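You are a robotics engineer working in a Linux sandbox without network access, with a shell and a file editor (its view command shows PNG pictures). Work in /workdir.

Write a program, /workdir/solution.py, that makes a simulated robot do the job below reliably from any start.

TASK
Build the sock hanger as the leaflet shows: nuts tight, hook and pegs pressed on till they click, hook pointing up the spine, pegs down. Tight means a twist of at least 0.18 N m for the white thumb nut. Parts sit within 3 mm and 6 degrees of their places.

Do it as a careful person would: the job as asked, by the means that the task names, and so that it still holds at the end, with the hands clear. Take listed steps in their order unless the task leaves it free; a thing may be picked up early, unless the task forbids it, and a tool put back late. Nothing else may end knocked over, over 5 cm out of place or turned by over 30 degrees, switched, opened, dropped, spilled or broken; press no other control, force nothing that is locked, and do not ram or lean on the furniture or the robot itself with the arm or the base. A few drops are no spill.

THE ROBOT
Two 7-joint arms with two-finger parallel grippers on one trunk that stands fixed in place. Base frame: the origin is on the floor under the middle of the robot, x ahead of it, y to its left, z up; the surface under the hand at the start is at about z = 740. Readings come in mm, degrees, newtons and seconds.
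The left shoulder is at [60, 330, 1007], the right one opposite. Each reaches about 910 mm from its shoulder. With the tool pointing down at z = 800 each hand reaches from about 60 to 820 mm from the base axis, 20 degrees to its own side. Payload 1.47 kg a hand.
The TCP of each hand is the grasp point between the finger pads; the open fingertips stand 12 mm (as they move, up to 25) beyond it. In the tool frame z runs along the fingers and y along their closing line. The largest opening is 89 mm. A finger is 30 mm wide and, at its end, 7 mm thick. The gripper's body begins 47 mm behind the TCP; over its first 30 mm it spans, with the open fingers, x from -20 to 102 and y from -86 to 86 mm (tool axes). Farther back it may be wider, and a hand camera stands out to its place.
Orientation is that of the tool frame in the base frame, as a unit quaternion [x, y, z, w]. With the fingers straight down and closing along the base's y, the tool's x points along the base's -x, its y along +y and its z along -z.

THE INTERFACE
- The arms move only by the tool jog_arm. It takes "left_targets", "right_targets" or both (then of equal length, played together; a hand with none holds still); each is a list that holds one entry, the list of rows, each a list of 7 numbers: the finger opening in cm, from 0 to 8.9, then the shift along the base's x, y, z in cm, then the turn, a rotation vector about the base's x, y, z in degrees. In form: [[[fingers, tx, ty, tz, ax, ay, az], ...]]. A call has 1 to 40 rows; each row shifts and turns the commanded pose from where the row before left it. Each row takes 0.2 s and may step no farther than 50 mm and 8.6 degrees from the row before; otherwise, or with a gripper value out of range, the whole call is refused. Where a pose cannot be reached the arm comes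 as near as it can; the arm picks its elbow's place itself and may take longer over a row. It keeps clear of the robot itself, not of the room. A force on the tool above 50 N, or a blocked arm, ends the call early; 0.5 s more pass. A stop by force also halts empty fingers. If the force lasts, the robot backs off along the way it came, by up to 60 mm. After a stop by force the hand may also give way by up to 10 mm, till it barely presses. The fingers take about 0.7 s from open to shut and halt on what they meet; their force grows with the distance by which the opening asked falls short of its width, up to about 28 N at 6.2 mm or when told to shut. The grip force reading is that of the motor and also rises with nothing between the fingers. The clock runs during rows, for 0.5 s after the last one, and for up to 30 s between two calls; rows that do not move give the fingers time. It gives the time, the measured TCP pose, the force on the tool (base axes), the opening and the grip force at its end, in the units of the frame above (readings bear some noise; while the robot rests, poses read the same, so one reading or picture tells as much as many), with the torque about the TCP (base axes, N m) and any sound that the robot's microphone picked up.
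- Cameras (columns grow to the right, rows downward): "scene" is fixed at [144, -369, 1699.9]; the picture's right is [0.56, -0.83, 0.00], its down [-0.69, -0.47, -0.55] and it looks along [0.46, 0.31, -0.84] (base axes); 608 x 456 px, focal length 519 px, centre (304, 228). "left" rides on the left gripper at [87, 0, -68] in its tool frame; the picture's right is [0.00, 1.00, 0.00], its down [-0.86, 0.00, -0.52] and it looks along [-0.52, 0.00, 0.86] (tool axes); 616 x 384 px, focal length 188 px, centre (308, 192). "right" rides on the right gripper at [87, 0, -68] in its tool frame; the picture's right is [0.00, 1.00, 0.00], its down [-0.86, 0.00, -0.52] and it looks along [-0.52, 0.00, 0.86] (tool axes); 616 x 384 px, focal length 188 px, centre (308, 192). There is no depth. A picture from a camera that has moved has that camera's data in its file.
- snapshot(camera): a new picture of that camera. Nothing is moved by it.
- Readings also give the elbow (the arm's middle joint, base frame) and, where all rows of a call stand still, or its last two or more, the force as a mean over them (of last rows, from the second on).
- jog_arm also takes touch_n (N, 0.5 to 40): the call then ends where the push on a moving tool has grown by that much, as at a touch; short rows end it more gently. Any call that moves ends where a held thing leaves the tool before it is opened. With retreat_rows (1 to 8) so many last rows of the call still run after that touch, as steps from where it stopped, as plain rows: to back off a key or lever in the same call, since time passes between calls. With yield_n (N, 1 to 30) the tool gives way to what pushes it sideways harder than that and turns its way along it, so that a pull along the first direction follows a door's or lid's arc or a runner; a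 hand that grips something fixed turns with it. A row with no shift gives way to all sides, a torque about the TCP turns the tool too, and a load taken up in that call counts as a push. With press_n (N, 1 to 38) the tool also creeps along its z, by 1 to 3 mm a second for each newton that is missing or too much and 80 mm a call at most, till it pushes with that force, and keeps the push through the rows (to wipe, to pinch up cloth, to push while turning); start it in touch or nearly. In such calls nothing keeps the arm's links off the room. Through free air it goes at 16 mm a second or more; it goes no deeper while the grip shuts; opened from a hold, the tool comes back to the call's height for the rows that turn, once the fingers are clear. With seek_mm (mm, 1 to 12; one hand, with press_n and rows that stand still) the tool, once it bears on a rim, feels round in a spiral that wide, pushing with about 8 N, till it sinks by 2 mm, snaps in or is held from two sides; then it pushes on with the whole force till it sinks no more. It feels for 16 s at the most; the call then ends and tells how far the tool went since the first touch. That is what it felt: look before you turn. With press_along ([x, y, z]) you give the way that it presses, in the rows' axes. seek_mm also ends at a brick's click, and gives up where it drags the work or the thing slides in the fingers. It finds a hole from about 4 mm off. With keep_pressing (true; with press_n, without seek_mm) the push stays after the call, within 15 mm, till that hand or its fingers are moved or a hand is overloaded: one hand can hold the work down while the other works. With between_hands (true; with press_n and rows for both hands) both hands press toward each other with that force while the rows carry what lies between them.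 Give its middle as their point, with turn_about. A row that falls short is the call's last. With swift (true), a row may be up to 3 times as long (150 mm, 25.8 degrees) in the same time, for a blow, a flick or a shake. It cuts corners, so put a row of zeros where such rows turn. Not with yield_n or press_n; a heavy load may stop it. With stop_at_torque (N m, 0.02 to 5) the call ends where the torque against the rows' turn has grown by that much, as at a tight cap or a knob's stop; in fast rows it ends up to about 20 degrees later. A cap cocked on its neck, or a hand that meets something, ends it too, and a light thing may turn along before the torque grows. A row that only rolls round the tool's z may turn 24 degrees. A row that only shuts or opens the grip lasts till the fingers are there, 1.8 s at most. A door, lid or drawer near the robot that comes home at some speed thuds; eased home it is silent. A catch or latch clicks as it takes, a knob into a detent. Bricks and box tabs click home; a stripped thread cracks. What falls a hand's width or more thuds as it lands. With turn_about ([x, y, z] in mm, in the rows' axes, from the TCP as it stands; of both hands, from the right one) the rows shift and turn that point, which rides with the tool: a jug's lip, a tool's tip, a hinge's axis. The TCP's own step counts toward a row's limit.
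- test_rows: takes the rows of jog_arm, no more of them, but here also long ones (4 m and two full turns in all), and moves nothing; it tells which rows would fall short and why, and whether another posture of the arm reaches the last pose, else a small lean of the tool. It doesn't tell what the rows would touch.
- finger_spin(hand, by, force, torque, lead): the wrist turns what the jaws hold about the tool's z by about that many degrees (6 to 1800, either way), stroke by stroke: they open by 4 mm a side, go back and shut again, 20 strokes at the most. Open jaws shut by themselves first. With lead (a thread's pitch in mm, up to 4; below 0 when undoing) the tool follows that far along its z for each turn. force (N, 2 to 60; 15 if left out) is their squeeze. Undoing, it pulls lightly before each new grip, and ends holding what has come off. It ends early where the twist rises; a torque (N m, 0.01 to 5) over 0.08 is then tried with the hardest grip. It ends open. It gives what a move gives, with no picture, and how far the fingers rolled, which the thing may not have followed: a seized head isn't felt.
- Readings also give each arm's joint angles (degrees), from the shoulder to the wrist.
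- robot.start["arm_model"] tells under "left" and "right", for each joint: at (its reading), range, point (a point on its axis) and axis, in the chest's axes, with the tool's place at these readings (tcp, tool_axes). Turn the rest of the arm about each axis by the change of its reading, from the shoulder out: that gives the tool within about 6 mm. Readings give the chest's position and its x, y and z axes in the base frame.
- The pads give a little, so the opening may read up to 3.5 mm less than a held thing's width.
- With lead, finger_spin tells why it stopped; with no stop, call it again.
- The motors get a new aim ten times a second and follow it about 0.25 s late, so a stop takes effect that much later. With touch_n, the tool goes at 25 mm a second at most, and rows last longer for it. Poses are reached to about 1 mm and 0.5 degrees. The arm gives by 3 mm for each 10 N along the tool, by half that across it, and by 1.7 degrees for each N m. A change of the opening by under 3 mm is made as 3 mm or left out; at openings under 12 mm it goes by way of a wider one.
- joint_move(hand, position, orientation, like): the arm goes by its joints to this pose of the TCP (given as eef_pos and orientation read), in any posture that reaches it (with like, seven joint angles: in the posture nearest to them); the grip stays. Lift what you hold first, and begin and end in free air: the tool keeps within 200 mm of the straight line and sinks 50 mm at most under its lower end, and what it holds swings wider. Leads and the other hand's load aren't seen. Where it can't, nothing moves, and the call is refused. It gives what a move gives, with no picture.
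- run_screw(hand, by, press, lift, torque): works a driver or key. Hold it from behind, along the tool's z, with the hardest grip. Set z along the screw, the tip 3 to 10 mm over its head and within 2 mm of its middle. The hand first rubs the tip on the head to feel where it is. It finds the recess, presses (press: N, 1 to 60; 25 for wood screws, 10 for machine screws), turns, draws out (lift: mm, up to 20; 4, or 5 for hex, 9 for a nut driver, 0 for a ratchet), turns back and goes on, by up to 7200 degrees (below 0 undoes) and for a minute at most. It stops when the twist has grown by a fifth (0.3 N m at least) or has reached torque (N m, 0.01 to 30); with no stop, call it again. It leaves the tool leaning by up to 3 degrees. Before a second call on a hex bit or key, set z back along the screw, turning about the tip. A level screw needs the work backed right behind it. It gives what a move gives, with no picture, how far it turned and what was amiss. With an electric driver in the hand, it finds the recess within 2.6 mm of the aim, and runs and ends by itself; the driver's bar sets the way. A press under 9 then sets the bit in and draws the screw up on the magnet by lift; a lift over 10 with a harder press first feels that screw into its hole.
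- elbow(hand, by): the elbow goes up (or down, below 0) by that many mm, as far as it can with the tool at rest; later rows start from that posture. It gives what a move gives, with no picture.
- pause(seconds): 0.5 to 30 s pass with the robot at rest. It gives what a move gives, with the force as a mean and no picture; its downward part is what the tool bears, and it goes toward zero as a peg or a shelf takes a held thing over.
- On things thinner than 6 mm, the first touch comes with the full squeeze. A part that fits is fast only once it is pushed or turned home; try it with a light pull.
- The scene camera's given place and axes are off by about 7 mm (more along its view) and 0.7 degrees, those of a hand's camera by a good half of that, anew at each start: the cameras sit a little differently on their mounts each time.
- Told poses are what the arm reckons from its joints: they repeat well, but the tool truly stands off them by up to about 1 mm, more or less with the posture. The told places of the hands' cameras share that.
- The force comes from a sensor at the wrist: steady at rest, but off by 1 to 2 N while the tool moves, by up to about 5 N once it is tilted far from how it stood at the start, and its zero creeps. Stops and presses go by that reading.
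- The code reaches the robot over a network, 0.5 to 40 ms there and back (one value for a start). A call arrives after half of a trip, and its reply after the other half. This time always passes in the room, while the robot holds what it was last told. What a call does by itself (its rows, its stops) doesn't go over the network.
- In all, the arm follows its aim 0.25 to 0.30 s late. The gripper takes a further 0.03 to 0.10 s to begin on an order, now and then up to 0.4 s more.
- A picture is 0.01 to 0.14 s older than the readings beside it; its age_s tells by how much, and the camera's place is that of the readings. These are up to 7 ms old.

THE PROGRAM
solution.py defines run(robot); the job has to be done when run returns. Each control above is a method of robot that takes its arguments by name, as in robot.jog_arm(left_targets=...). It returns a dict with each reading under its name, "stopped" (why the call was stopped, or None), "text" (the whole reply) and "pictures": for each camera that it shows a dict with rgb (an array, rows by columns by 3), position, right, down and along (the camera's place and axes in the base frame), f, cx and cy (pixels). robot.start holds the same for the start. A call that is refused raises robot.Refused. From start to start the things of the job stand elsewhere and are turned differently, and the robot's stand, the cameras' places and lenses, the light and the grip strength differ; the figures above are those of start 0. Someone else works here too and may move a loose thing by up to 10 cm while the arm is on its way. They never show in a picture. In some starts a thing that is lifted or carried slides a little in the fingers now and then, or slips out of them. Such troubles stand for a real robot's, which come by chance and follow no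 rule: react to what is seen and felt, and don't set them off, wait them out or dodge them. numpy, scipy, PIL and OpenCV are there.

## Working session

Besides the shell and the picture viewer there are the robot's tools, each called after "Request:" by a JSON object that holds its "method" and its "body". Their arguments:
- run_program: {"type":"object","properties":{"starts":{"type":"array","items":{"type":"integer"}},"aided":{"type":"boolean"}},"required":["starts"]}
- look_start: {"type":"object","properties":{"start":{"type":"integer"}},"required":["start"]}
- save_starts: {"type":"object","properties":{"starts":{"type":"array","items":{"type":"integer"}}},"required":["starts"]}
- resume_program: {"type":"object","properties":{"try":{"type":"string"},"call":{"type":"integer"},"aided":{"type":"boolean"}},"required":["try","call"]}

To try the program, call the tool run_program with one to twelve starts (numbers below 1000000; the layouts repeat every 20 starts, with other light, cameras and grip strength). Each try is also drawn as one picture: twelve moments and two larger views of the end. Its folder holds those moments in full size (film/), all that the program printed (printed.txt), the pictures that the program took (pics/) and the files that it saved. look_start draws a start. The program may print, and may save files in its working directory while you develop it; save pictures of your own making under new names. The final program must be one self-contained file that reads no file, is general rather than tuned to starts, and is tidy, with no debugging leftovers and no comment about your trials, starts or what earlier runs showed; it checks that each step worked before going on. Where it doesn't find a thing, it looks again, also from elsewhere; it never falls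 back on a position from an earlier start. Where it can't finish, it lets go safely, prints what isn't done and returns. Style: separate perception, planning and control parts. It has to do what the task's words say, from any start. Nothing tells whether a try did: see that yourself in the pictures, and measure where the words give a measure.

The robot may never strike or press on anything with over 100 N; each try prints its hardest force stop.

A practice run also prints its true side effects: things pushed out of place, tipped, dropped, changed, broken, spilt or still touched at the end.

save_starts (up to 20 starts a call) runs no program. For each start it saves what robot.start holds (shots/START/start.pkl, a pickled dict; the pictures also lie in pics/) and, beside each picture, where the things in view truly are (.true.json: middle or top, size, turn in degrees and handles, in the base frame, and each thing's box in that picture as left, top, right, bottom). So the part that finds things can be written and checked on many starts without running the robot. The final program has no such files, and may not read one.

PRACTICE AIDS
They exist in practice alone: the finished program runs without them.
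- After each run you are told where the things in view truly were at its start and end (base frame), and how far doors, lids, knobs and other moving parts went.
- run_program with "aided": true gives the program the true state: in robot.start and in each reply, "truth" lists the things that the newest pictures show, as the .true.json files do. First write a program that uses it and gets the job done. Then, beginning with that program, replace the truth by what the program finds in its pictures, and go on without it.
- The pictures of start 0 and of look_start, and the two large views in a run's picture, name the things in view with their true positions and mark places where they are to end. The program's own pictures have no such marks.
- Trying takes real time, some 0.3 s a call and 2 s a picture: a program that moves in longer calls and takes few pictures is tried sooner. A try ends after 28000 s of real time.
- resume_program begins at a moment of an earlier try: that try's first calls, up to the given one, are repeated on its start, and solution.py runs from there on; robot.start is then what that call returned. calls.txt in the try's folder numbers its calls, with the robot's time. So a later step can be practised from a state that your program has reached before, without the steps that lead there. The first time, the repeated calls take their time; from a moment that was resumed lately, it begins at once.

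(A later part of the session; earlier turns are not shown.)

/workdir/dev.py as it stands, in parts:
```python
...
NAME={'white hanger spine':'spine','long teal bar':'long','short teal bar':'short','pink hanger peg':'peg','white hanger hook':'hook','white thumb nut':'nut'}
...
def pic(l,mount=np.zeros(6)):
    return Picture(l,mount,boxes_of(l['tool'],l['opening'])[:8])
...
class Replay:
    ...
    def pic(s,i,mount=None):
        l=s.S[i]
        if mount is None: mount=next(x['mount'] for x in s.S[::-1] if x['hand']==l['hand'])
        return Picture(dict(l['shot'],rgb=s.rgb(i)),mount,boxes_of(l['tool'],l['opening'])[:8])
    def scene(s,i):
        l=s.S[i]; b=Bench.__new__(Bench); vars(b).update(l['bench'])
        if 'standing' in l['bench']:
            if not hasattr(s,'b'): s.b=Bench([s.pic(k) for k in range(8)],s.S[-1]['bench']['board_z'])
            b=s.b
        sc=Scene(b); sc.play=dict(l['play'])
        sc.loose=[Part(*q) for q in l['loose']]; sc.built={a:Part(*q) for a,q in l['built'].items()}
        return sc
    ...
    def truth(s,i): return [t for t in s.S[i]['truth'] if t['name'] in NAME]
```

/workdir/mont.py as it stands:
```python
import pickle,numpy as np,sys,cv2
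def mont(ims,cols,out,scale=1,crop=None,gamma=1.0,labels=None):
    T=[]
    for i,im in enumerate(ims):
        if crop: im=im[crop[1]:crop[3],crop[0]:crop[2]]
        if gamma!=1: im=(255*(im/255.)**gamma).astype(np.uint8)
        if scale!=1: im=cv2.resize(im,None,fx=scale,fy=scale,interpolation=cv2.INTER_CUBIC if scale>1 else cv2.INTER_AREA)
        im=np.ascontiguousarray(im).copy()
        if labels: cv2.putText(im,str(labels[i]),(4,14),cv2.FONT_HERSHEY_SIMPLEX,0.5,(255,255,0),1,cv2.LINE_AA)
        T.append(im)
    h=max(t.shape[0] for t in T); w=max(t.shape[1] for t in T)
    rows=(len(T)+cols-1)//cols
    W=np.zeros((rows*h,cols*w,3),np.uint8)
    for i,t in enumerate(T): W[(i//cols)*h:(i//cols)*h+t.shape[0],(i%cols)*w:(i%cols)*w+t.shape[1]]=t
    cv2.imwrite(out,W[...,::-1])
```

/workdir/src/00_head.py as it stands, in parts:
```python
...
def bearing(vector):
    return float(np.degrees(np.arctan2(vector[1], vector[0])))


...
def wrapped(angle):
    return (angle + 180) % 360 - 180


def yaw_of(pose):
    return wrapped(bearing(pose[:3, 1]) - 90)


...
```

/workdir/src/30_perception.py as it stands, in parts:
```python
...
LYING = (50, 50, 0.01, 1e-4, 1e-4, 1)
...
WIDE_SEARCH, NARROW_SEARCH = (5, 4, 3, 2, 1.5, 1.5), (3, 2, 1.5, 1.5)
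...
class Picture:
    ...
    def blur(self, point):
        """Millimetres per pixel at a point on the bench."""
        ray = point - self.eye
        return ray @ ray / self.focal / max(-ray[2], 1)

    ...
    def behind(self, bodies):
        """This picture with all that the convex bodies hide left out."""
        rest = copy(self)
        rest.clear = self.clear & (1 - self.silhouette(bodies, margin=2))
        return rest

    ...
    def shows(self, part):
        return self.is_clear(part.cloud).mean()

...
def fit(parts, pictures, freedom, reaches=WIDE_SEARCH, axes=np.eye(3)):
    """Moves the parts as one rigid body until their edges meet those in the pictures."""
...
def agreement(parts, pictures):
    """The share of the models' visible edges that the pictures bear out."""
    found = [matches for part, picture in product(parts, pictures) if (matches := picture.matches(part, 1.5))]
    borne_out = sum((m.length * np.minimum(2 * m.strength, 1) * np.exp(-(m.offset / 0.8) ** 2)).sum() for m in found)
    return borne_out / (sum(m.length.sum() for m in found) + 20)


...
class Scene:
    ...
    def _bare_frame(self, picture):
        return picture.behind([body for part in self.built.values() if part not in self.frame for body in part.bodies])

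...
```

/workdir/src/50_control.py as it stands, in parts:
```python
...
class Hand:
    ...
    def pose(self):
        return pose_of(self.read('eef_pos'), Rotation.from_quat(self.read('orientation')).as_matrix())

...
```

```bash
cd /workdir && cat > t19.py <<'EOF'
from dev import *
import sys,re
for d in sys.argv[1:]:
    R=Replay(d); out=[]
    for i,l in enumerate(R.S):
        if not l['built'] or len(l['built'])<6 or l['held']: continue
        sc=R.scene(i); p=R.pic(i); bare=sc._bare_frame(p); F=[copy(q) for q in sc.frame]
        if p.blur(F[0].middle)>2.0 or min(p.shows(q) for q in F)<.6: continue
        fit(F,[bare],LYING); ag=[]
        for q in F:
            v=bare.behind([b for o in F[1:] for b in o.bodies]) if q is F[0] else bare
            fit([q],[v],LYING,NARROW_SEARCH); ag.append(agreement([q],[v]))
        T={NAME[t['name']]:t for t in R.truth(i)}
        studs=bearing(F[1].pose[:3,3]-F[2].pose[:3,3])-90
        print(d,i,len(l['built']),'blur%.1f'%p.blur(F[0].middle),np.round(ag,2),'short %.1f long %.1f studs %.1f'%tuple(wrapped(a-yaw_of(F[0].pose)) for a in (yaw_of(F[1].pose),yaw_of(F[2].pose),studs)),[wrapped(T[k]['yaw']-T['spine']['yaw']) for k in ('short','long') if k in T and 'spine' in T])
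EOF
python3 t19.py 016_start{2,19,10} | awk 'NR%2==0' | head -50
```

```text
016_start2 61 7 blur1.5 [0.51 0.79 0.71] short -0.4 long 2.2 studs -0.3 [0.0, 3.0]
016_start2 67 9 blur1.1 [0.44 0.66 0.65] short -0.5 long 2.1 studs 0.6 [0.0, 3.0]
016_start2 85 13 blur0.7 [0.55 0.66 0.82] short -0.1 long 2.4 studs 0.1 [0.0, 2.0]
016_start2 98 15 blur0.9 [0.52 0.55 0.79] short -0.2 long 2.4 studs 0.5 [0.0, 3.0]
016_start19 55 8 blur1.0 [0.37 0.71 0.7 ] short -0.6 long 2.1 studs 0.6 [0.0, 2.0]
016_start19 61 10 blur1.5 [0.35 0.72 0.68] short -0.5 long 2.1 studs 0.8 [0.0, 3.0]
016_start10 154 7 blur1.5 [0.56 0.78 0.67] short 0.5 long 1.0 studs -0.1 [0.0, 1.0]
016_start10 160 9 blur1.0 [0.5  0.79 0.76] short 0.7 long 1.4 studs -0.2 [1.0, 1.0]
016_start10 172 13 blur0.6 [0.59 0.35 0.82] short 0.0 long 0.2 studs -0.1 [1.0, 1.0]
```

```bash
cd /workdir; wc -l src/*.py dbg_tail.py; cat src/00_head.py src/10_robot.py
```

```text
    96 src/00_head.py
   132 src/10_robot.py
   227 src/20_parts.py
   674 src/30_perception.py
   430 src/40_planning.py
   209 src/50_control.py
   351 src/60_job.py
    85 dbg_tail.py
  2204 total
"""Builds the sock hanger of the leaflet: spine, two bars, two nuts, hook, ten pegs.

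Lengths are in mm, angles in degrees, poses are 4x4 matrices in the base frame.
The file runs from geometry and part models over perception, planning and control to the job itself.
"""
from collections import namedtuple
from contextlib import suppress
from copy import copy
from dataclasses import dataclass, replace
from functools import cache, partial
from itertools import product

import cv2
import numpy as np
from scipy.optimize import least_squares
from scipy.spatial import ConvexHull, cKDTree
from scipy.spatial.transform import Rotation


class Setback(Exception):
    """A step didn't go as planned; the job looks again and tries anew."""


# ======================================================================================================
# Geometry
# ======================================================================================================

UP = np.array([0.0, 0.0, 1.0])


def pose_of(position, rotation=np.eye(3)):
    pose = np.eye(4)
    pose[:3, :3], pose[:3, 3] = rotation, position
    return pose


def shifted(x=0.0, y=0.0, z=0.0):
    return pose_of((x, y, z))


def turned(axis, angle):
    return pose_of((0, 0, 0), Rotation.from_euler(axis, angle, degrees=True).as_matrix())


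def level(x, y, z, yaw):
    return shifted(x, y, z) @ turned('z', yaw)


def twisted(twist):
    return pose_of(twist[:3], Rotation.from_rotvec(twist[3:]).as_matrix())


def nudged(pose, step):
    """The pose shifted and turned about its own origin, both in base axes."""
    return pose_of(pose[:3, 3] + step[:3], Rotation.from_rotvec(step[3:]).as_matrix() @ pose[:3, :3])


def inverse(pose):
    return pose_of(-pose[:3, :3].T @ pose[:3, 3], pose[:3, :3].T)


def apply(pose, points):
    return np.asarray(points, float) @ pose[:3, :3].T + pose[:3, 3]


def unit(vector):
    return vector / max(np.linalg.norm(vector), 1e-9)


def angle_between(a, b):
    return float(np.degrees(np.arccos(np.clip(unit(a) @ unit(b), -1, 1))))


def bearing(vector):
    return float(np.degrees(np.arctan2(vector[1], vector[0])))


def direction(angle):
    return np.array([np.cos(np.radians(angle)), np.sin(np.radians(angle)), 0.0])


def wrapped(angle):
    return (angle + 180) % 360 - 180


def yaw_of(pose):
    return wrapped(bearing(pose[:3, 1]) - 90)


def tilt_of(pose):
    return angle_between(pose[:3, 2], UP)


def gap(a, b):
    """The distance of two points as seen from above."""
    return float(np.hypot(a[0] - b[0], a[1] - b[1]))


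# ======================================================================================================
# The robot's build
# ======================================================================================================

SIDE = {'left': 1, 'right': -1}
SHOULDER = {name: np.array([60.0, 330.0 * side, 1007.0]) for name, side in SIDE.items()}
UPPER_ARM, FOREARM, FOREARM_KINK, FOREARM_BULGE = 297.6, 351.2, 12.7, 112.0
WRIST_BEHIND, WRIST_ASIDE = 247.0, 76.0
CAMERA = pose_of((87, 0, -68), np.array([(0, 1, 0), (-0.856, 0, -0.517), (-0.517, 0, 0.856)]).T)
FINGER_HALF_WIDTH, FINGER_THICKNESS = 15.0, 7.0
FINGER_BOXES = 8                # so many of the gripper's boxes make up the fingers
TABLE_Z = 740.0


def fingertip(opening):
    """How far the fingertips stand beyond the TCP; they swing on an arc."""
    return float(np.sqrt(54.7 ** 2 - (opening / 2 - 9) ** 2) - 29.4)


def gripper_boxes(opening):
    """Rows of (low corner, high corner) in the tool frame: fingers, knuckles, body, camera."""
    half, tip = opening / 2, fingertip(opening)
    boxes = []
    for y0, y1, z0, z1 in ((0, FINGER_THICKNESS, -40, 0), (0, 13, -50, -18), (0, 24, -60, -42), (0, 40, -75, -54)):
        for side in (-1, 1):
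            ys = sorted((side * (half + y0), side * (half + y1)))
            boxes.append(((-FINGER_HALF_WIDTH, ys[0], tip + z0), (FINGER_HALF_WIDTH, ys[1], tip + z1)))
    boxes += [((-20, -65, -80), (20, 65, -47)), ((-45, -65, -300), (45, 65, -80)), ((20, -30, -105), (104, 30, -47))]
    return np.array(boxes, float)


def corners_of(box):
    return np.array(list(product(*box.T)))


@cache
def gripper_skin(opening):
    """Points on the edges of the gripper's boxes, in the tool frame."""
    points = []
    for low, high in gripper_boxes(opening):
        for axis in range(3):
            ticks = [(a, b) for a, b in zip(low, high)]
            ticks[axis] = np.linspace(low[axis], high[axis], 2 + int((high[axis] - low[axis]) / 14))
            points += product(*ticks)
    return np.unique(points, axis=0)


class Stance(namedtuple('Stance', 'position facing pitch')):
    """A tool pose whose closing line is level.

    The camera stands out in the direction `facing`; `pitch` swings the fingers from straight down toward it.
    """

    @property
    def pose(self):
        return shifted(*self.position) @ turned('z', self.facing) @ turned('x', 180) @ turned('y', self.pitch)

    @classmethod
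    def placing(cls, tool_point, at, facing, pitch=0.0):
        """The stance in which a point of the tool frame comes to lie at `at`."""
        return cls(np.asarray(at, float) - apply(cls((0, 0, 0), facing, pitch).pose, tool_point), facing, pitch)

    @classmethod
    def near(cls, pose):
        facing = bearing(pose[:3, 1]) + 90
        return cls(pose[:3, 3].copy(), facing, bearing((-pose[2, 2], pose[:3, 2] @ direction(facing))))

    def moved(self, step):
        return self._replace(position=self.position + np.asarray(step, float))

    def raised(self, height):
        return self.moved(UP * height)


def heading(hand, position):
    return bearing(position - SHOULDER[hand])


def wrist_roll(hand, stance):
    """About how far the last joint is from the middle of its range, counterclockwise from above."""
    return wrapped(stance.facing - heading(hand, stance.position))


Posture = namedtuple('Posture', 'wrist spare twist bend roll')


def posture(hand, stance):
    """The arm with its elbow up: where the wrist is, the reach to spare, and the wrist's three angles."""
    pose = stance.pose
    back, root = -pose[:3, 2], apply(pose, (0, 0, -WRIST_BEHIND))
    forearm = SHOULDER[hand] - root
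    for _ in range(3):
        aside = unit(forearm - (forearm @ back) * back)
        wrist = root + WRIST_ASIDE * aside
        line = SHOULDER[hand] - wrist
        span = np.linalg.norm(line)
        cosine = (FOREARM ** 2 + span ** 2 - UPPER_ARM ** 2) / (2 * FOREARM * span)
        slope = np.arcsin(line[2] / span) + np.arccos(np.clip(cosine, -1, 1)) + np.radians(FOREARM_KINK)
        forearm = direction(bearing(line)) * np.cos(slope) + UP * np.sin(slope)
    twist = angle_between(np.cross(forearm, back), direction(bearing(line) - 90))
    return Posture(wrist, UPPER_ARM + FOREARM - span, twist, angle_between(forearm, back),
                   -bearing(-aside @ pose[:3, :2] * (1, -1)))


def strain(hand, stance):
    """Zero where the arm takes the stance with ease, one at the limit of its joints or near the other arm."""
    arm = posture(hand, stance)
    return max(0, (30 - arm.spare) / 22, (arm.twist - 60) / 25, (35 - arm.bend) / 23, (abs(arm.roll) - 110) / 40,
               (240 - gap(arm.wrist, SHOULDER[hand])) / 80, (-150 - stance.position[1] * SIDE[hand]) / 50)


def tool_pose(model, angles):
    """Where the robot's own model of an arm has the tool at these joint angles, from the chest."""
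    pose = np.eye(4)
    for point, axis, change in zip(np.array(model['point']), np.array(model['axis']), np.subtract(angles, model['at'])):
        pose = pose @ nudged(shifted(*point), np.r_[0, 0, 0, axis * np.radians(change)]) @ shifted(*-point)
    return pose @ pose_of(model['tcp'], np.transpose(model['tool_axes']))


def easy_joints(hand, model, stance):
    """The joint angles for the stance with the elbow up and a little inward, away from the walls."""
    roll = SIDE[hand] * posture(hand, stance).roll
    swivel, goal = -25 - 0.17 * roll, shifted(z=-SHOULDER[hand][2]) @ stance.pose

    def miss(others):
        error = inverse(goal) @ tool_pose(model, np.insert(others, 2, swivel))
        return np.r_[error[:3, 3], 200 * Rotation.from_matrix(error[:3, :3]).as_rotvec()]

    guess = (-SIDE[hand] * heading(hand, stance.position), 25, 105, 0, 50, roll)
    return np.insert(least_squares(miss, guess).x, 2, swivel)
```

```bash
cd /workdir; cat src/20_parts.py; cat dbg_tail.py; cat build.sh; cat summ.py
```

```text
# ======================================================================================================
# The kit: every part is a union of convex solids, in its own frame with z = 0 where it lies flat
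# ======================================================================================================

BOARD_THICKNESS = 10.0
STUD_Y = {'short': 26.0, 'long': -62.0}
HOOK_PIN_Y = 68.0
PIN_X = {'short': (48.0, 104.0), 'long': (36.0, 85.0, 134.0)}
PIN_Y = -15.0
BAR_HALF_LENGTH = {'short': 114.0, 'long': 144.0}
HUB_HEIGHT, BEAM_HEIGHT = 14.0, 11.8

Solid = namedtuple('Solid', 'corners is_hole', defaults=[False])


def arc(x, y, radius, start=0.0, end=360.0, count=16):
    angles = np.radians(np.linspace(start, end, count, endpoint=end - start < 360))
    return np.c_[x + radius * np.cos(angles), y + radius * np.sin(angles)]


def rounded(x0, x1, y0, y1, r, count=5):
    return np.vstack([arc(x1 - r, y1 - r, r, 0, 90, count), arc(x0 + r, y1 - r, r, 90, 180, count),
                      arc(x0 + r, y0 + r, r, 180, 270, count), arc(x1 - r, y0 + r, r, 270, 360, count)])


def prism(outline, z0, z1):
    return Solid(np.vstack([np.c_[outline, np.full(len(outline), z)] for z in (z0, z1)]))


def block(x0, x1, y0, y1, z0, z1):
    return prism([(x0, y0), (x1, y0), (x1, y1), (x0, y1)], z0, z1)


def lathe(x, y, profile, count=16):
    """A round solid from (radius, z) pairs."""
    grown = 1 + 3.3 / count ** 2
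    return Solid(np.vstack([np.c_[arc(x, y, r * grown, count=count), np.full(count, z)] for r, z in profile]))


def bore(x, y, radius, z0, z1):
    """The dark mouths of a hole."""
    return [lathe(x, y, [(radius, low), (radius, high)])._replace(is_hole=True)
            for low, high in ((z0 - 0.02, z0 + 0.5), (z1 - 0.5, z1 + 0.02))]


def tube(path, z, radius):
    steps = np.diff(path, axis=0)
    steps /= np.linalg.norm(steps, axis=1)[:, None]
    ways = np.vstack([steps[:1], steps[:-1] + steps[1:], steps[-1:]])
    ways /= np.linalg.norm(ways, axis=1)[:, None]
    out, high = arc(0, 0, radius, count=12).T
    rings = [np.c_[p[0] - out * way[1], p[1] + out * way[0], z + high] for p, way in zip(path, ways)]
    return [Solid(np.vstack(rings[i:i + 2])) for i in range(len(steps))]


def spine_solids():
    solids = [prism(rounded(-11, 11, -78, 78, 6), 0, 4), lathe(0, HOOK_PIN_Y, [(2.7, 2), (2.7, 15.7), (1.9, 16.7)], 12)]
    for y in STUD_Y.values():
        solids += [block(-11, 11, y + side * 9.3, y + side * 12.6, 2, 7.3) for side in (-1, 1)]
        solids.append(lathe(0, y, [(4, 2), (4, 25.4), (2.4, 27)]))
    return solids


def bar_solids(kind):
    solids = [block(-22, 22, -9, 9, 5, HUB_HEIGHT), *bore(0, 0, 4.3, 5, HUB_HEIGHT)]
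    section = rounded(-6, 6, 0, BEAM_HEIGHT, 1.5, 2)
    tab = np.vstack([[(-6, -4), (6, -4)], arc(-1, -16, 5, 180, 270, 4), arc(1, -16, 5, 270, 360, 4)])
    for side in (-1, 1):
        solids.append(block(side * 11.5, side * 22, -9, 9, 0, 6))
        solids.append(Solid(np.vstack([np.c_[np.full(len(section), side * x), section]
                                       for x in (20, BAR_HALF_LENGTH[kind])])))
        for x in side * np.array(PIN_X[kind]):
            solids += [prism(tab + (x, 0), 0, 2.3), lathe(x, PIN_Y, [(2.35, 2), (2.35, 11.2)], 12)]
    return solids


def peg_solids():
    solids = [lathe(0, 0, [(6.3, 2.4), (6.3, 11.2)]), *bore(0, 0, 2.4, 2.4, 11.2), block(-2.3, 2.3, -26.4, -5, 4.5, 9.2)]
    handle = np.array([(6.4, -11.8), (9.7, -11.8), (6.1, -37.6), (3.35, -30.8)])
    jaw = np.array([(3.35, -30.8), (6.1, -37.6), (5.9, -47.4), (3.3, -58), (-0.1, -58), (-0.1, -36.4)])
    return solids + [prism(outline * (side, 1), 0, 11) for outline in (handle, jaw) for side in (-1, 1)]


def hook_solids():
    path = np.vstack([[(0, 15)], arc(0, 47.7, 23, -89.5, 204.5, 13)])
    return [lathe(0, 0, [(9.05, 5.8), (9.05, 16)], 20), *bore(0, 0, 3.05, 5.8, 16),
            block(-4.55, 4.55, 7, 15.9, 6.5, 12.7), *tube(path, 4.8, 4.66)]


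def nut_solids():
    return [lathe(0, 0, [(8.5, 0), (8.5, 4.3)], 20), lathe(0, 0, [(13.9, 4), (13.7, 15.6), (12.1, 18)], 24),
            bore(0, 0, 4.2, 0, 18)[0]]


class Shape:
    """A part's model: what hides what, where its edges show, and points on it for tests of clearance."""

    def __init__(self, colour, solids, weight_at):
        self.colour, self.weight_at = colour, np.array(weight_at, float)
        self.bodies = [solid.corners for solid in solids if not solid.is_hole]
        planes, self.first_plane, shade, samples = [], [], [], []
        for solid in solids:
            hull = ConvexHull(solid.corners)
            faces = hull.equations[np.unique(hull.equations.round(3), axis=0, return_index=True)[1]]
            self.first_plane.append(len(planes))
            planes += list(faces)
            shade += [0.0 if solid.is_hole else 1.0] * len(faces)
            samples += self._edge_samples(hull)
        self.planes, self.shade = np.array(planes, np.float32), np.array(shade)
        self.owner = np.searchsorted(self.first_plane, np.arange(len(planes)), 'right') - 1
        self.points, self.tangent, self.normal_a, self.normal_b, self.length = map(np.array, zip(*samples))
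        self.sharp = (self.normal_a * self.normal_b).sum(1) < 0.75
        self.cloud = self.points[np.unique((self.points / 3).round(), axis=0, return_index=True)[1]]
        corners = np.vstack(self.bodies)
        hull = ConvexHull(corners - self.weight_at)
        self.hull, self.sides = corners[hull.vertices], hull.equations
        self.middle = (corners.min(0) + corners.max(0)) / 2
        self.radius = np.linalg.norm(self.hull - self.middle, axis=1).max()

    @staticmethod
    def _edge_samples(hull, spacing=1.5):
        samples, normals = [], hull.equations[:, :3]
        for face, (corners, neighbours) in enumerate(zip(hull.simplices, hull.neighbors)):
            for opposite, other in enumerate(neighbours):
                if other > face and normals[face] @ normals[other] < 0.9995:
                    a, b = hull.points[np.delete(corners, opposite)]
                    length = np.linalg.norm(b - a)
                    count = max(1, round(length / spacing))
                    samples += [(a + (b - a) * (i + 0.5) / count, (b - a) / length, normals[face], normals[other],
                                 length / count) for i in range(count)]
        return samples

    def settled(self, pose):
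        """The attitude that the part takes when let go on the ground: it tips onto the side that is under its weight."""
        down = -pose[2, :3]
        for _ in range(12):
            down = self.sides[np.argmin(self.sides[:, :3] @ down / self.sides[:, 3]), :3]
        return pose_of((0, 0, 0), Rotation.align_vectors([-UP], [pose[:3, :3] @ down])[0].as_matrix() @ pose[:3, :3])

    def cast(self, eye, rays):
        """For each ray the distance to the first hit and the plane that it hits."""
        slope = rays.astype(np.float32) @ self.planes[:, :3].T
        slope[slope == 0] = 1e-9
        depth = -(self.planes[:, :3] @ eye.astype(np.float32) + self.planes[:, 3]) / slope
        enters = np.where(slope < 0, depth, -np.inf)
        near = np.maximum.reduceat(enters, self.first_plane, axis=1)
        far = np.minimum.reduceat(np.where(slope > 0, depth, np.inf), self.first_plane, axis=1)
        near[(near > far) | (near < 0)] = np.inf
        return near.min(1), np.where(self.owner == near.argmin(1)[:, None], enters, -np.inf).argmax(1)

    def edges(self, eye, up):
        """The edge samples that show: index, way to the darker or outer side, whether outline, seen length."""
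        ray = self.points - eye
        distance = np.linalg.norm(ray, axis=1)
        ray /= distance[:, None]
        front_a, front_b = (ray * self.normal_a).sum(1) < 0, (ray * self.normal_b).sum(1) < 0
        side = np.cross(ray, self.tangent)
        size = np.linalg.norm(side, axis=1)
        index = np.flatnonzero(((front_a != front_b) | (front_a & self.sharp)) & (size > 0.3))
        ray, distance, size, side = ray[index], distance[index], size[index], side[index] / size[index, None]
        aside = side * (0.25 / distance)[:, None]
        depth, plane = self.cast(eye, np.vstack([ray + aside, ray - aside]))
        tone = self.shade[plane] * (0.4 + 0.6 * np.clip(self.planes[plane, :3] @ up, 0, 1))
        tone = np.where(np.isfinite(depth), tone, -1).reshape(2, -1)
        behind = depth.reshape(2, -1).min(0) - distance
        shows = (behind > -2.6) & (behind < 3) & (np.abs(tone[0] - tone[1]) > 0.3)
        side *= np.sign(tone[1] - tone[0])[:, None]
        return index[shows], side[shows], tone.min(0)[shows] < 0, (self.length[index] * size)[shows]


SHAPES = {
    'spine': Shape('white', spine_solids(), (0, -3, 4)),
    'hook': Shape('white', hook_solids(), (2, 36, 6)),
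    'nut': Shape('white', nut_solids(), (0, 0, 10)),
    'long': Shape('teal', bar_solids('long'), (0, -1, 6)),
    'short': Shape('teal', bar_solids('short'), (0, -1, 6)),
    'peg': Shape('pink', peg_solids(), (0, -29, 6)),
}
COLOURS = ('pink', 'teal', 'white')

Seat = namedtuple('Seat', 'name kind parent place')

LEAFLET = [Seat('spine', 'spine', None, np.eye(4)),
           *(Seat(f'{bar} bar', bar, 'spine', shifted(y=y)) for bar, y in STUD_Y.items()),
           *(Seat(f'nut of the {bar} bar', 'nut', 'spine', shifted(y=STUD_Y[bar], z=HUB_HEIGHT)) for bar in ('long', 'short')),
           Seat('hook', 'hook', 'spine', shifted(y=HOOK_PIN_Y)),
           *(Seat(f'peg {number} of the {bar} bar', 'peg', f'{bar} bar', shifted(x, PIN_Y)) for bar in PIN_X
             for number, x in enumerate(sorted(side * x for x in PIN_X[bar] for side in (-1, 1)), 1))]

# How high over its seat a part is when it bears on the top of its pin, and when it has slid on as far as it goes.
Fit = namedtuple('Fit', 'entry rest')
FITS = {'short': Fit(22, 0), 'long': Fit(22, 0), 'nut': Fit(13, 7.2), 'hook': Fit(11, 2), 'peg': Fit(9.5, 1.5)}
# Where the fingertips press a part on, and how far they are open: the hook's pin comes up between them.
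PRESSES = {'hook': ((0, 0, 18), 9.0), 'peg': ((0, -9, 12.5), 0.0)}


@dataclass(eq=False)
class Part:
    kind: str
    pose: np.ndarray
    blur: float = np.inf        # mm per pixel of the sharpest picture that it was fitted to
    examined: bool = False      # whether a close look has told which way up and round it lies

    @property
    def shape(self):
        return SHAPES[self.kind]

    @property
    def middle(self):
        return apply(self.pose, self.shape.middle)

    @property
    def cloud(self):
        return apply(self.pose, self.shape.cloud)

    @property
    def hull(self):
        return apply(self.pose, self.shape.hull)

    @property
    def bodies(self):
        return [apply(self.pose, body) for body in self.shape.bodies]

    def at(self, pose):
        return replace(self, pose=pose)


# ---- development wrapper
import pickle, functools, traceback, time as _time
_NAME={'white hanger spine':'spine','long teal bar':'long','short teal bar':'short','pink hanger peg':'peg','white hanger hook':'hook','white thumb nut':'nut'}
_CENTRE=dict(spine=(0,0,13.5),long=(0,-6,7),short=(0,-6,7),peg=(0,-25.7,6),hook=(0,33,8),nut=(0,0,9))
_G=dict(depth=0,n=0,shots=[],truth=[],b=None,f=None)
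def _log(*a):
    t=_G['b'].link.readings['t'] if _G['b'] else 0
    _G['f'].write(f"{t:7.1f} {'  '*_G['depth']}"+' '.join(str(x) for x in a)+'\n'); _G['f'].flush()
def _r(v,n=1): return '['+','.join(f'{x:.{n}f}' for x in np.ravel(v))+']'
def _err(kind,pose):
    T=[t for t in _G['truth'] if _NAME.get(t['name'])==kind]
    if not T: return ''
    c=apply(pose,_CENTRE[kind]); t=min(T,key=lambda t:gap(t['centre'],c))
    return f" err{_r(np.r_[c-t['centre'],0 if kind=='nut' else wrapped(yaw_of(pose)-t['yaw'])])}tt{t.get('tilt')}"
def _s(x):
    if isinstance(x,Part): return f"<{x.kind} {_r(x.middle,0)} y{yaw_of(x.pose):.0f} t{tilt_of(x.pose):.0f}>"
    if isinstance(x,Hold): return f"<hold {x.hand} g{[g is x.grip for g in GRIPS[x.held.kind]].index(True)} {_s(x.stance)} c{x.cost:.1f} {'fits' if x.fits else 'relay'}>"
    if isinstance(x,Stance): return f"{_r(x.position)}f{x.facing:.0f}p{x.pitch:.0f}"
    if isinstance(x,(Seat,Hand)): return x.name
    if isinstance(x,(Picture,Scene,Builder)) or callable(x): return ''
    if isinstance(x,np.ndarray): return _r(np.r_[x[:3,3],yaw_of(x)]) if x.shape==(4,4) else _r(x,2)
    if isinstance(x,(tuple,list)): return '('+' '.join(_s(y) for y in x)+')'
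    if isinstance(x,float): return f'{x:.2f}'
    return str(x)
def _trace(owner,name,enter=True,extra=None):
    f=owner[name] if isinstance(owner,dict) else getattr(owner,name)
    @functools.wraps(f)
    def g(*a,**k):
        if enter: _log('>',name,_s(a))
        _G['depth']+=1
        try: r=f(*a,**k)
        except Setback as e:
            _G['depth']-=1; _log('!',name,e); raise
        _G['depth']-=1
        _log('<' if enter else '=',name,'' if enter else _s(a),'->',_s(r),extra(r,*a) if extra else '')
        return r
    if isinstance(owner,dict): owner[name]=g
    else: setattr(owner,name,g)
_call=Link.call
def _logged(self,control,**k):
    _G['n']+=1
    before=self.clicks; st=_call(self,control,**k); R=self.readings
    h=k.get('hand') or k.get('camera') or ('left' if 'left_targets' in k else 'right')
    if control=='snapshot':
        b=_G['b']; hand=b.hands[h]; _G['truth']=R.get('truth') or []
        sc=b.scene
        _G['shots'].append(dict(call=_G['n'],t=R['t'],hand=h,shot={a:v for a,v in R['pictures'][h].items() if a!='rgb'},tool=hand.pose,opening=hand.width,mount=hand.mount.copy(),truth=_G['truth'],
            held=(hand.hold.held.kind,hand.hold.held.pose.copy()) if hand.hold else None,site=b.site,play=dict(sc.play) if sc else None,
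            bench=dict(vars(sc.bench)) if sc else None,loose=[(q.kind,q.pose.copy(),q.blur,q.examined) for q in sc.loose] if sc else None,built={a:(q.kind,q.pose.copy()) for a,q in sc.built.items()} if sc else None))
        _log(f"#{_G['n']} picture {len(_G['shots'])-1} {h}")
    else:
        rows=k.get(h+'_targets',[[]])[0]
        _log(f"#{_G['n']} {control} {h} {len(rows)}",{a:v for a,v in k.items() if 'targets' not in a and a!='hand'} or '',_r(R[h+'_eef_pos']),'F',_r(R[h+'_ft_force']),'w',R[h+'_gripper_width'],'CLICK' if self.clicks>before else '',(st or '')[:110],R.get('heard') or '',R.get('fingers rolled') if control=='finger_spin' else '')
    R.pop('heard',None)
    return st
Link.call=_logged
for _n in 'prepare search_for probe_board calibrate_camera take lay_down line_up put_in tighten press_on build recover look_at'.split(): _trace(Builder,_n)
for _n in 'grasp slip_on click_home set_down hold_down'.split(): _trace(Hand,_n)
_trace(Hand,'screw_down'); _trace(Hand,'feel_toward',False)
_trace(Builder,'examine',True,lambda r,b,q,p: _s(q)+_err(q.kind,q.pose)+f' agr{agreement([q],[p]):.2f}')
_trace(Scene,'locate_seat',False); _trace(Scene,'misfit',False)
_trace(Scene,'find_attitude',False,lambda r,sc,q,P: f'merit{merit(q,P):.2f}')
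_trace(globals(),'refit_held',False,lambda r,held,tool,p: '' if r is None else f"d{_r(r.pose[:3,3]-held.pose[:3,3])} tilt{tilt_of(tool@r.pose):.1f} agr{agreement([r.at(tool@r.pose)],[p]):.2f}"+_err(r.kind,tool@r.pose))
for _n in 'calibrate next_part choose_site resting_place'.split(): _trace(globals(),_n,False)
_update=Scene.update
def _upd(self,picture,held=None):
    old=list(self.loose); sp=self.built['spine'].pose.copy() if self.built else None
    _update(self,picture,held)
    new=[q for q in self.loose if q not in old]; gone=[q for q in old if q not in self.loose]
    txt=''.join(' +'+_s(q)+_err(q.kind,q.pose) for q in new)+''.join(' -'+_s(q) for q in gone)
    if sp is not None:
        q=self.built['spine'].pose
        if np.abs(q-sp).max()>1e-6: txt+=f" frame{_r(np.r_[(q-sp)[:2,3],wrapped(yaw_of(q)-yaw_of(sp))])}"+_err('spine',q)+' play'+_r(list(self.play.values()))
    if txt: _log('scene',txt)
Scene.update=_upd
def run(robot):
    _G['f']=open('trace.txt','w'); b=_G['b']=Builder(robot)
    try: b.run()
    except Exception:
        _log(traceback.format_exc()); print(traceback.format_exc()[-700:])
    finally:
        pickle.dump(_G['shots'],open('shots.pkl','wb'))
        print('t',b.link.readings['t'],'cpu',round(_time.process_time()))
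#!/bin/bash
cd /workdir; cat src/*.py > solution.py
[ "$1" = dbg ] && cat dbg_tail.py >> solution.py
[ -n "$2" ] && echo "$2" >> solution.py
python3 -c "import solution" && wc -l solution.py
import sys,re
def summ(d):
    L=open(d+'/trace.txt').read().split('\n'); cur=None; out=[]; inclick=False; lastF=0
    for l in L:
        t=l[:7].strip(); s=l[8:].strip()
        if s.startswith('> build'):
            if cur: out.append(cur)
            cur=f"{float(t):.0f} {s[10:-1].replace(' of the ',' ').replace(' bar','')}:"
        if cur is None: continue
        if m:=re.match(r'> grasp \((\w)\w+ <hold \w+ (g\d+) .*f(-?\d+)p(-?\d+) .* (\w+)>',s): cur+=f" {m[1].upper()}{m[2]}"+(f"p{m[4]}" if m[4]!='0' else '')+('~' if m[5]=='relay' else '')
        elif m:=re.match(r'= find_attitude.*t(\d+)>.*merit(.*)',s): cur+=f" att{m[1]}/{m[2]}"
        elif m:=re.match(r'= refit_held.* d(\[.*?\]) tilt(\S+) agr(\S+)',s): cur+=f" d{m[1]}t{m[2]}a{m[3][1:]}"
        elif 'seek_mm' in s: cur+=' SEEK'
        elif m:=re.match(r'= misfit.*-> \((.*)\)',s): cur+=f" mf({m[1]})"
        elif 'CLICK' in s: cur+=' click@'+re.search(r'F \[.*?,.*?,(.*?)\]',s)[1]
        elif 'finger_spin' in s: cur+=' spin'+s.split()[-1]
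        elif s.startswith('! build'): cur+=' !!'+s[8:70]
        elif s.startswith('> search_for'): cur+=' SEARCH'
        elif m:=re.match(r'scene.* frame(\[.*?\])',s):
            v=eval(m[1])
            if max(map(abs,v))>2: cur+=' fr'+m[1]
    if cur: out.append(cur)
    return out
if __name__=='__main__':
    for d in sys.argv[1:]: print(d); print('\n'.join(summ(d)))
```

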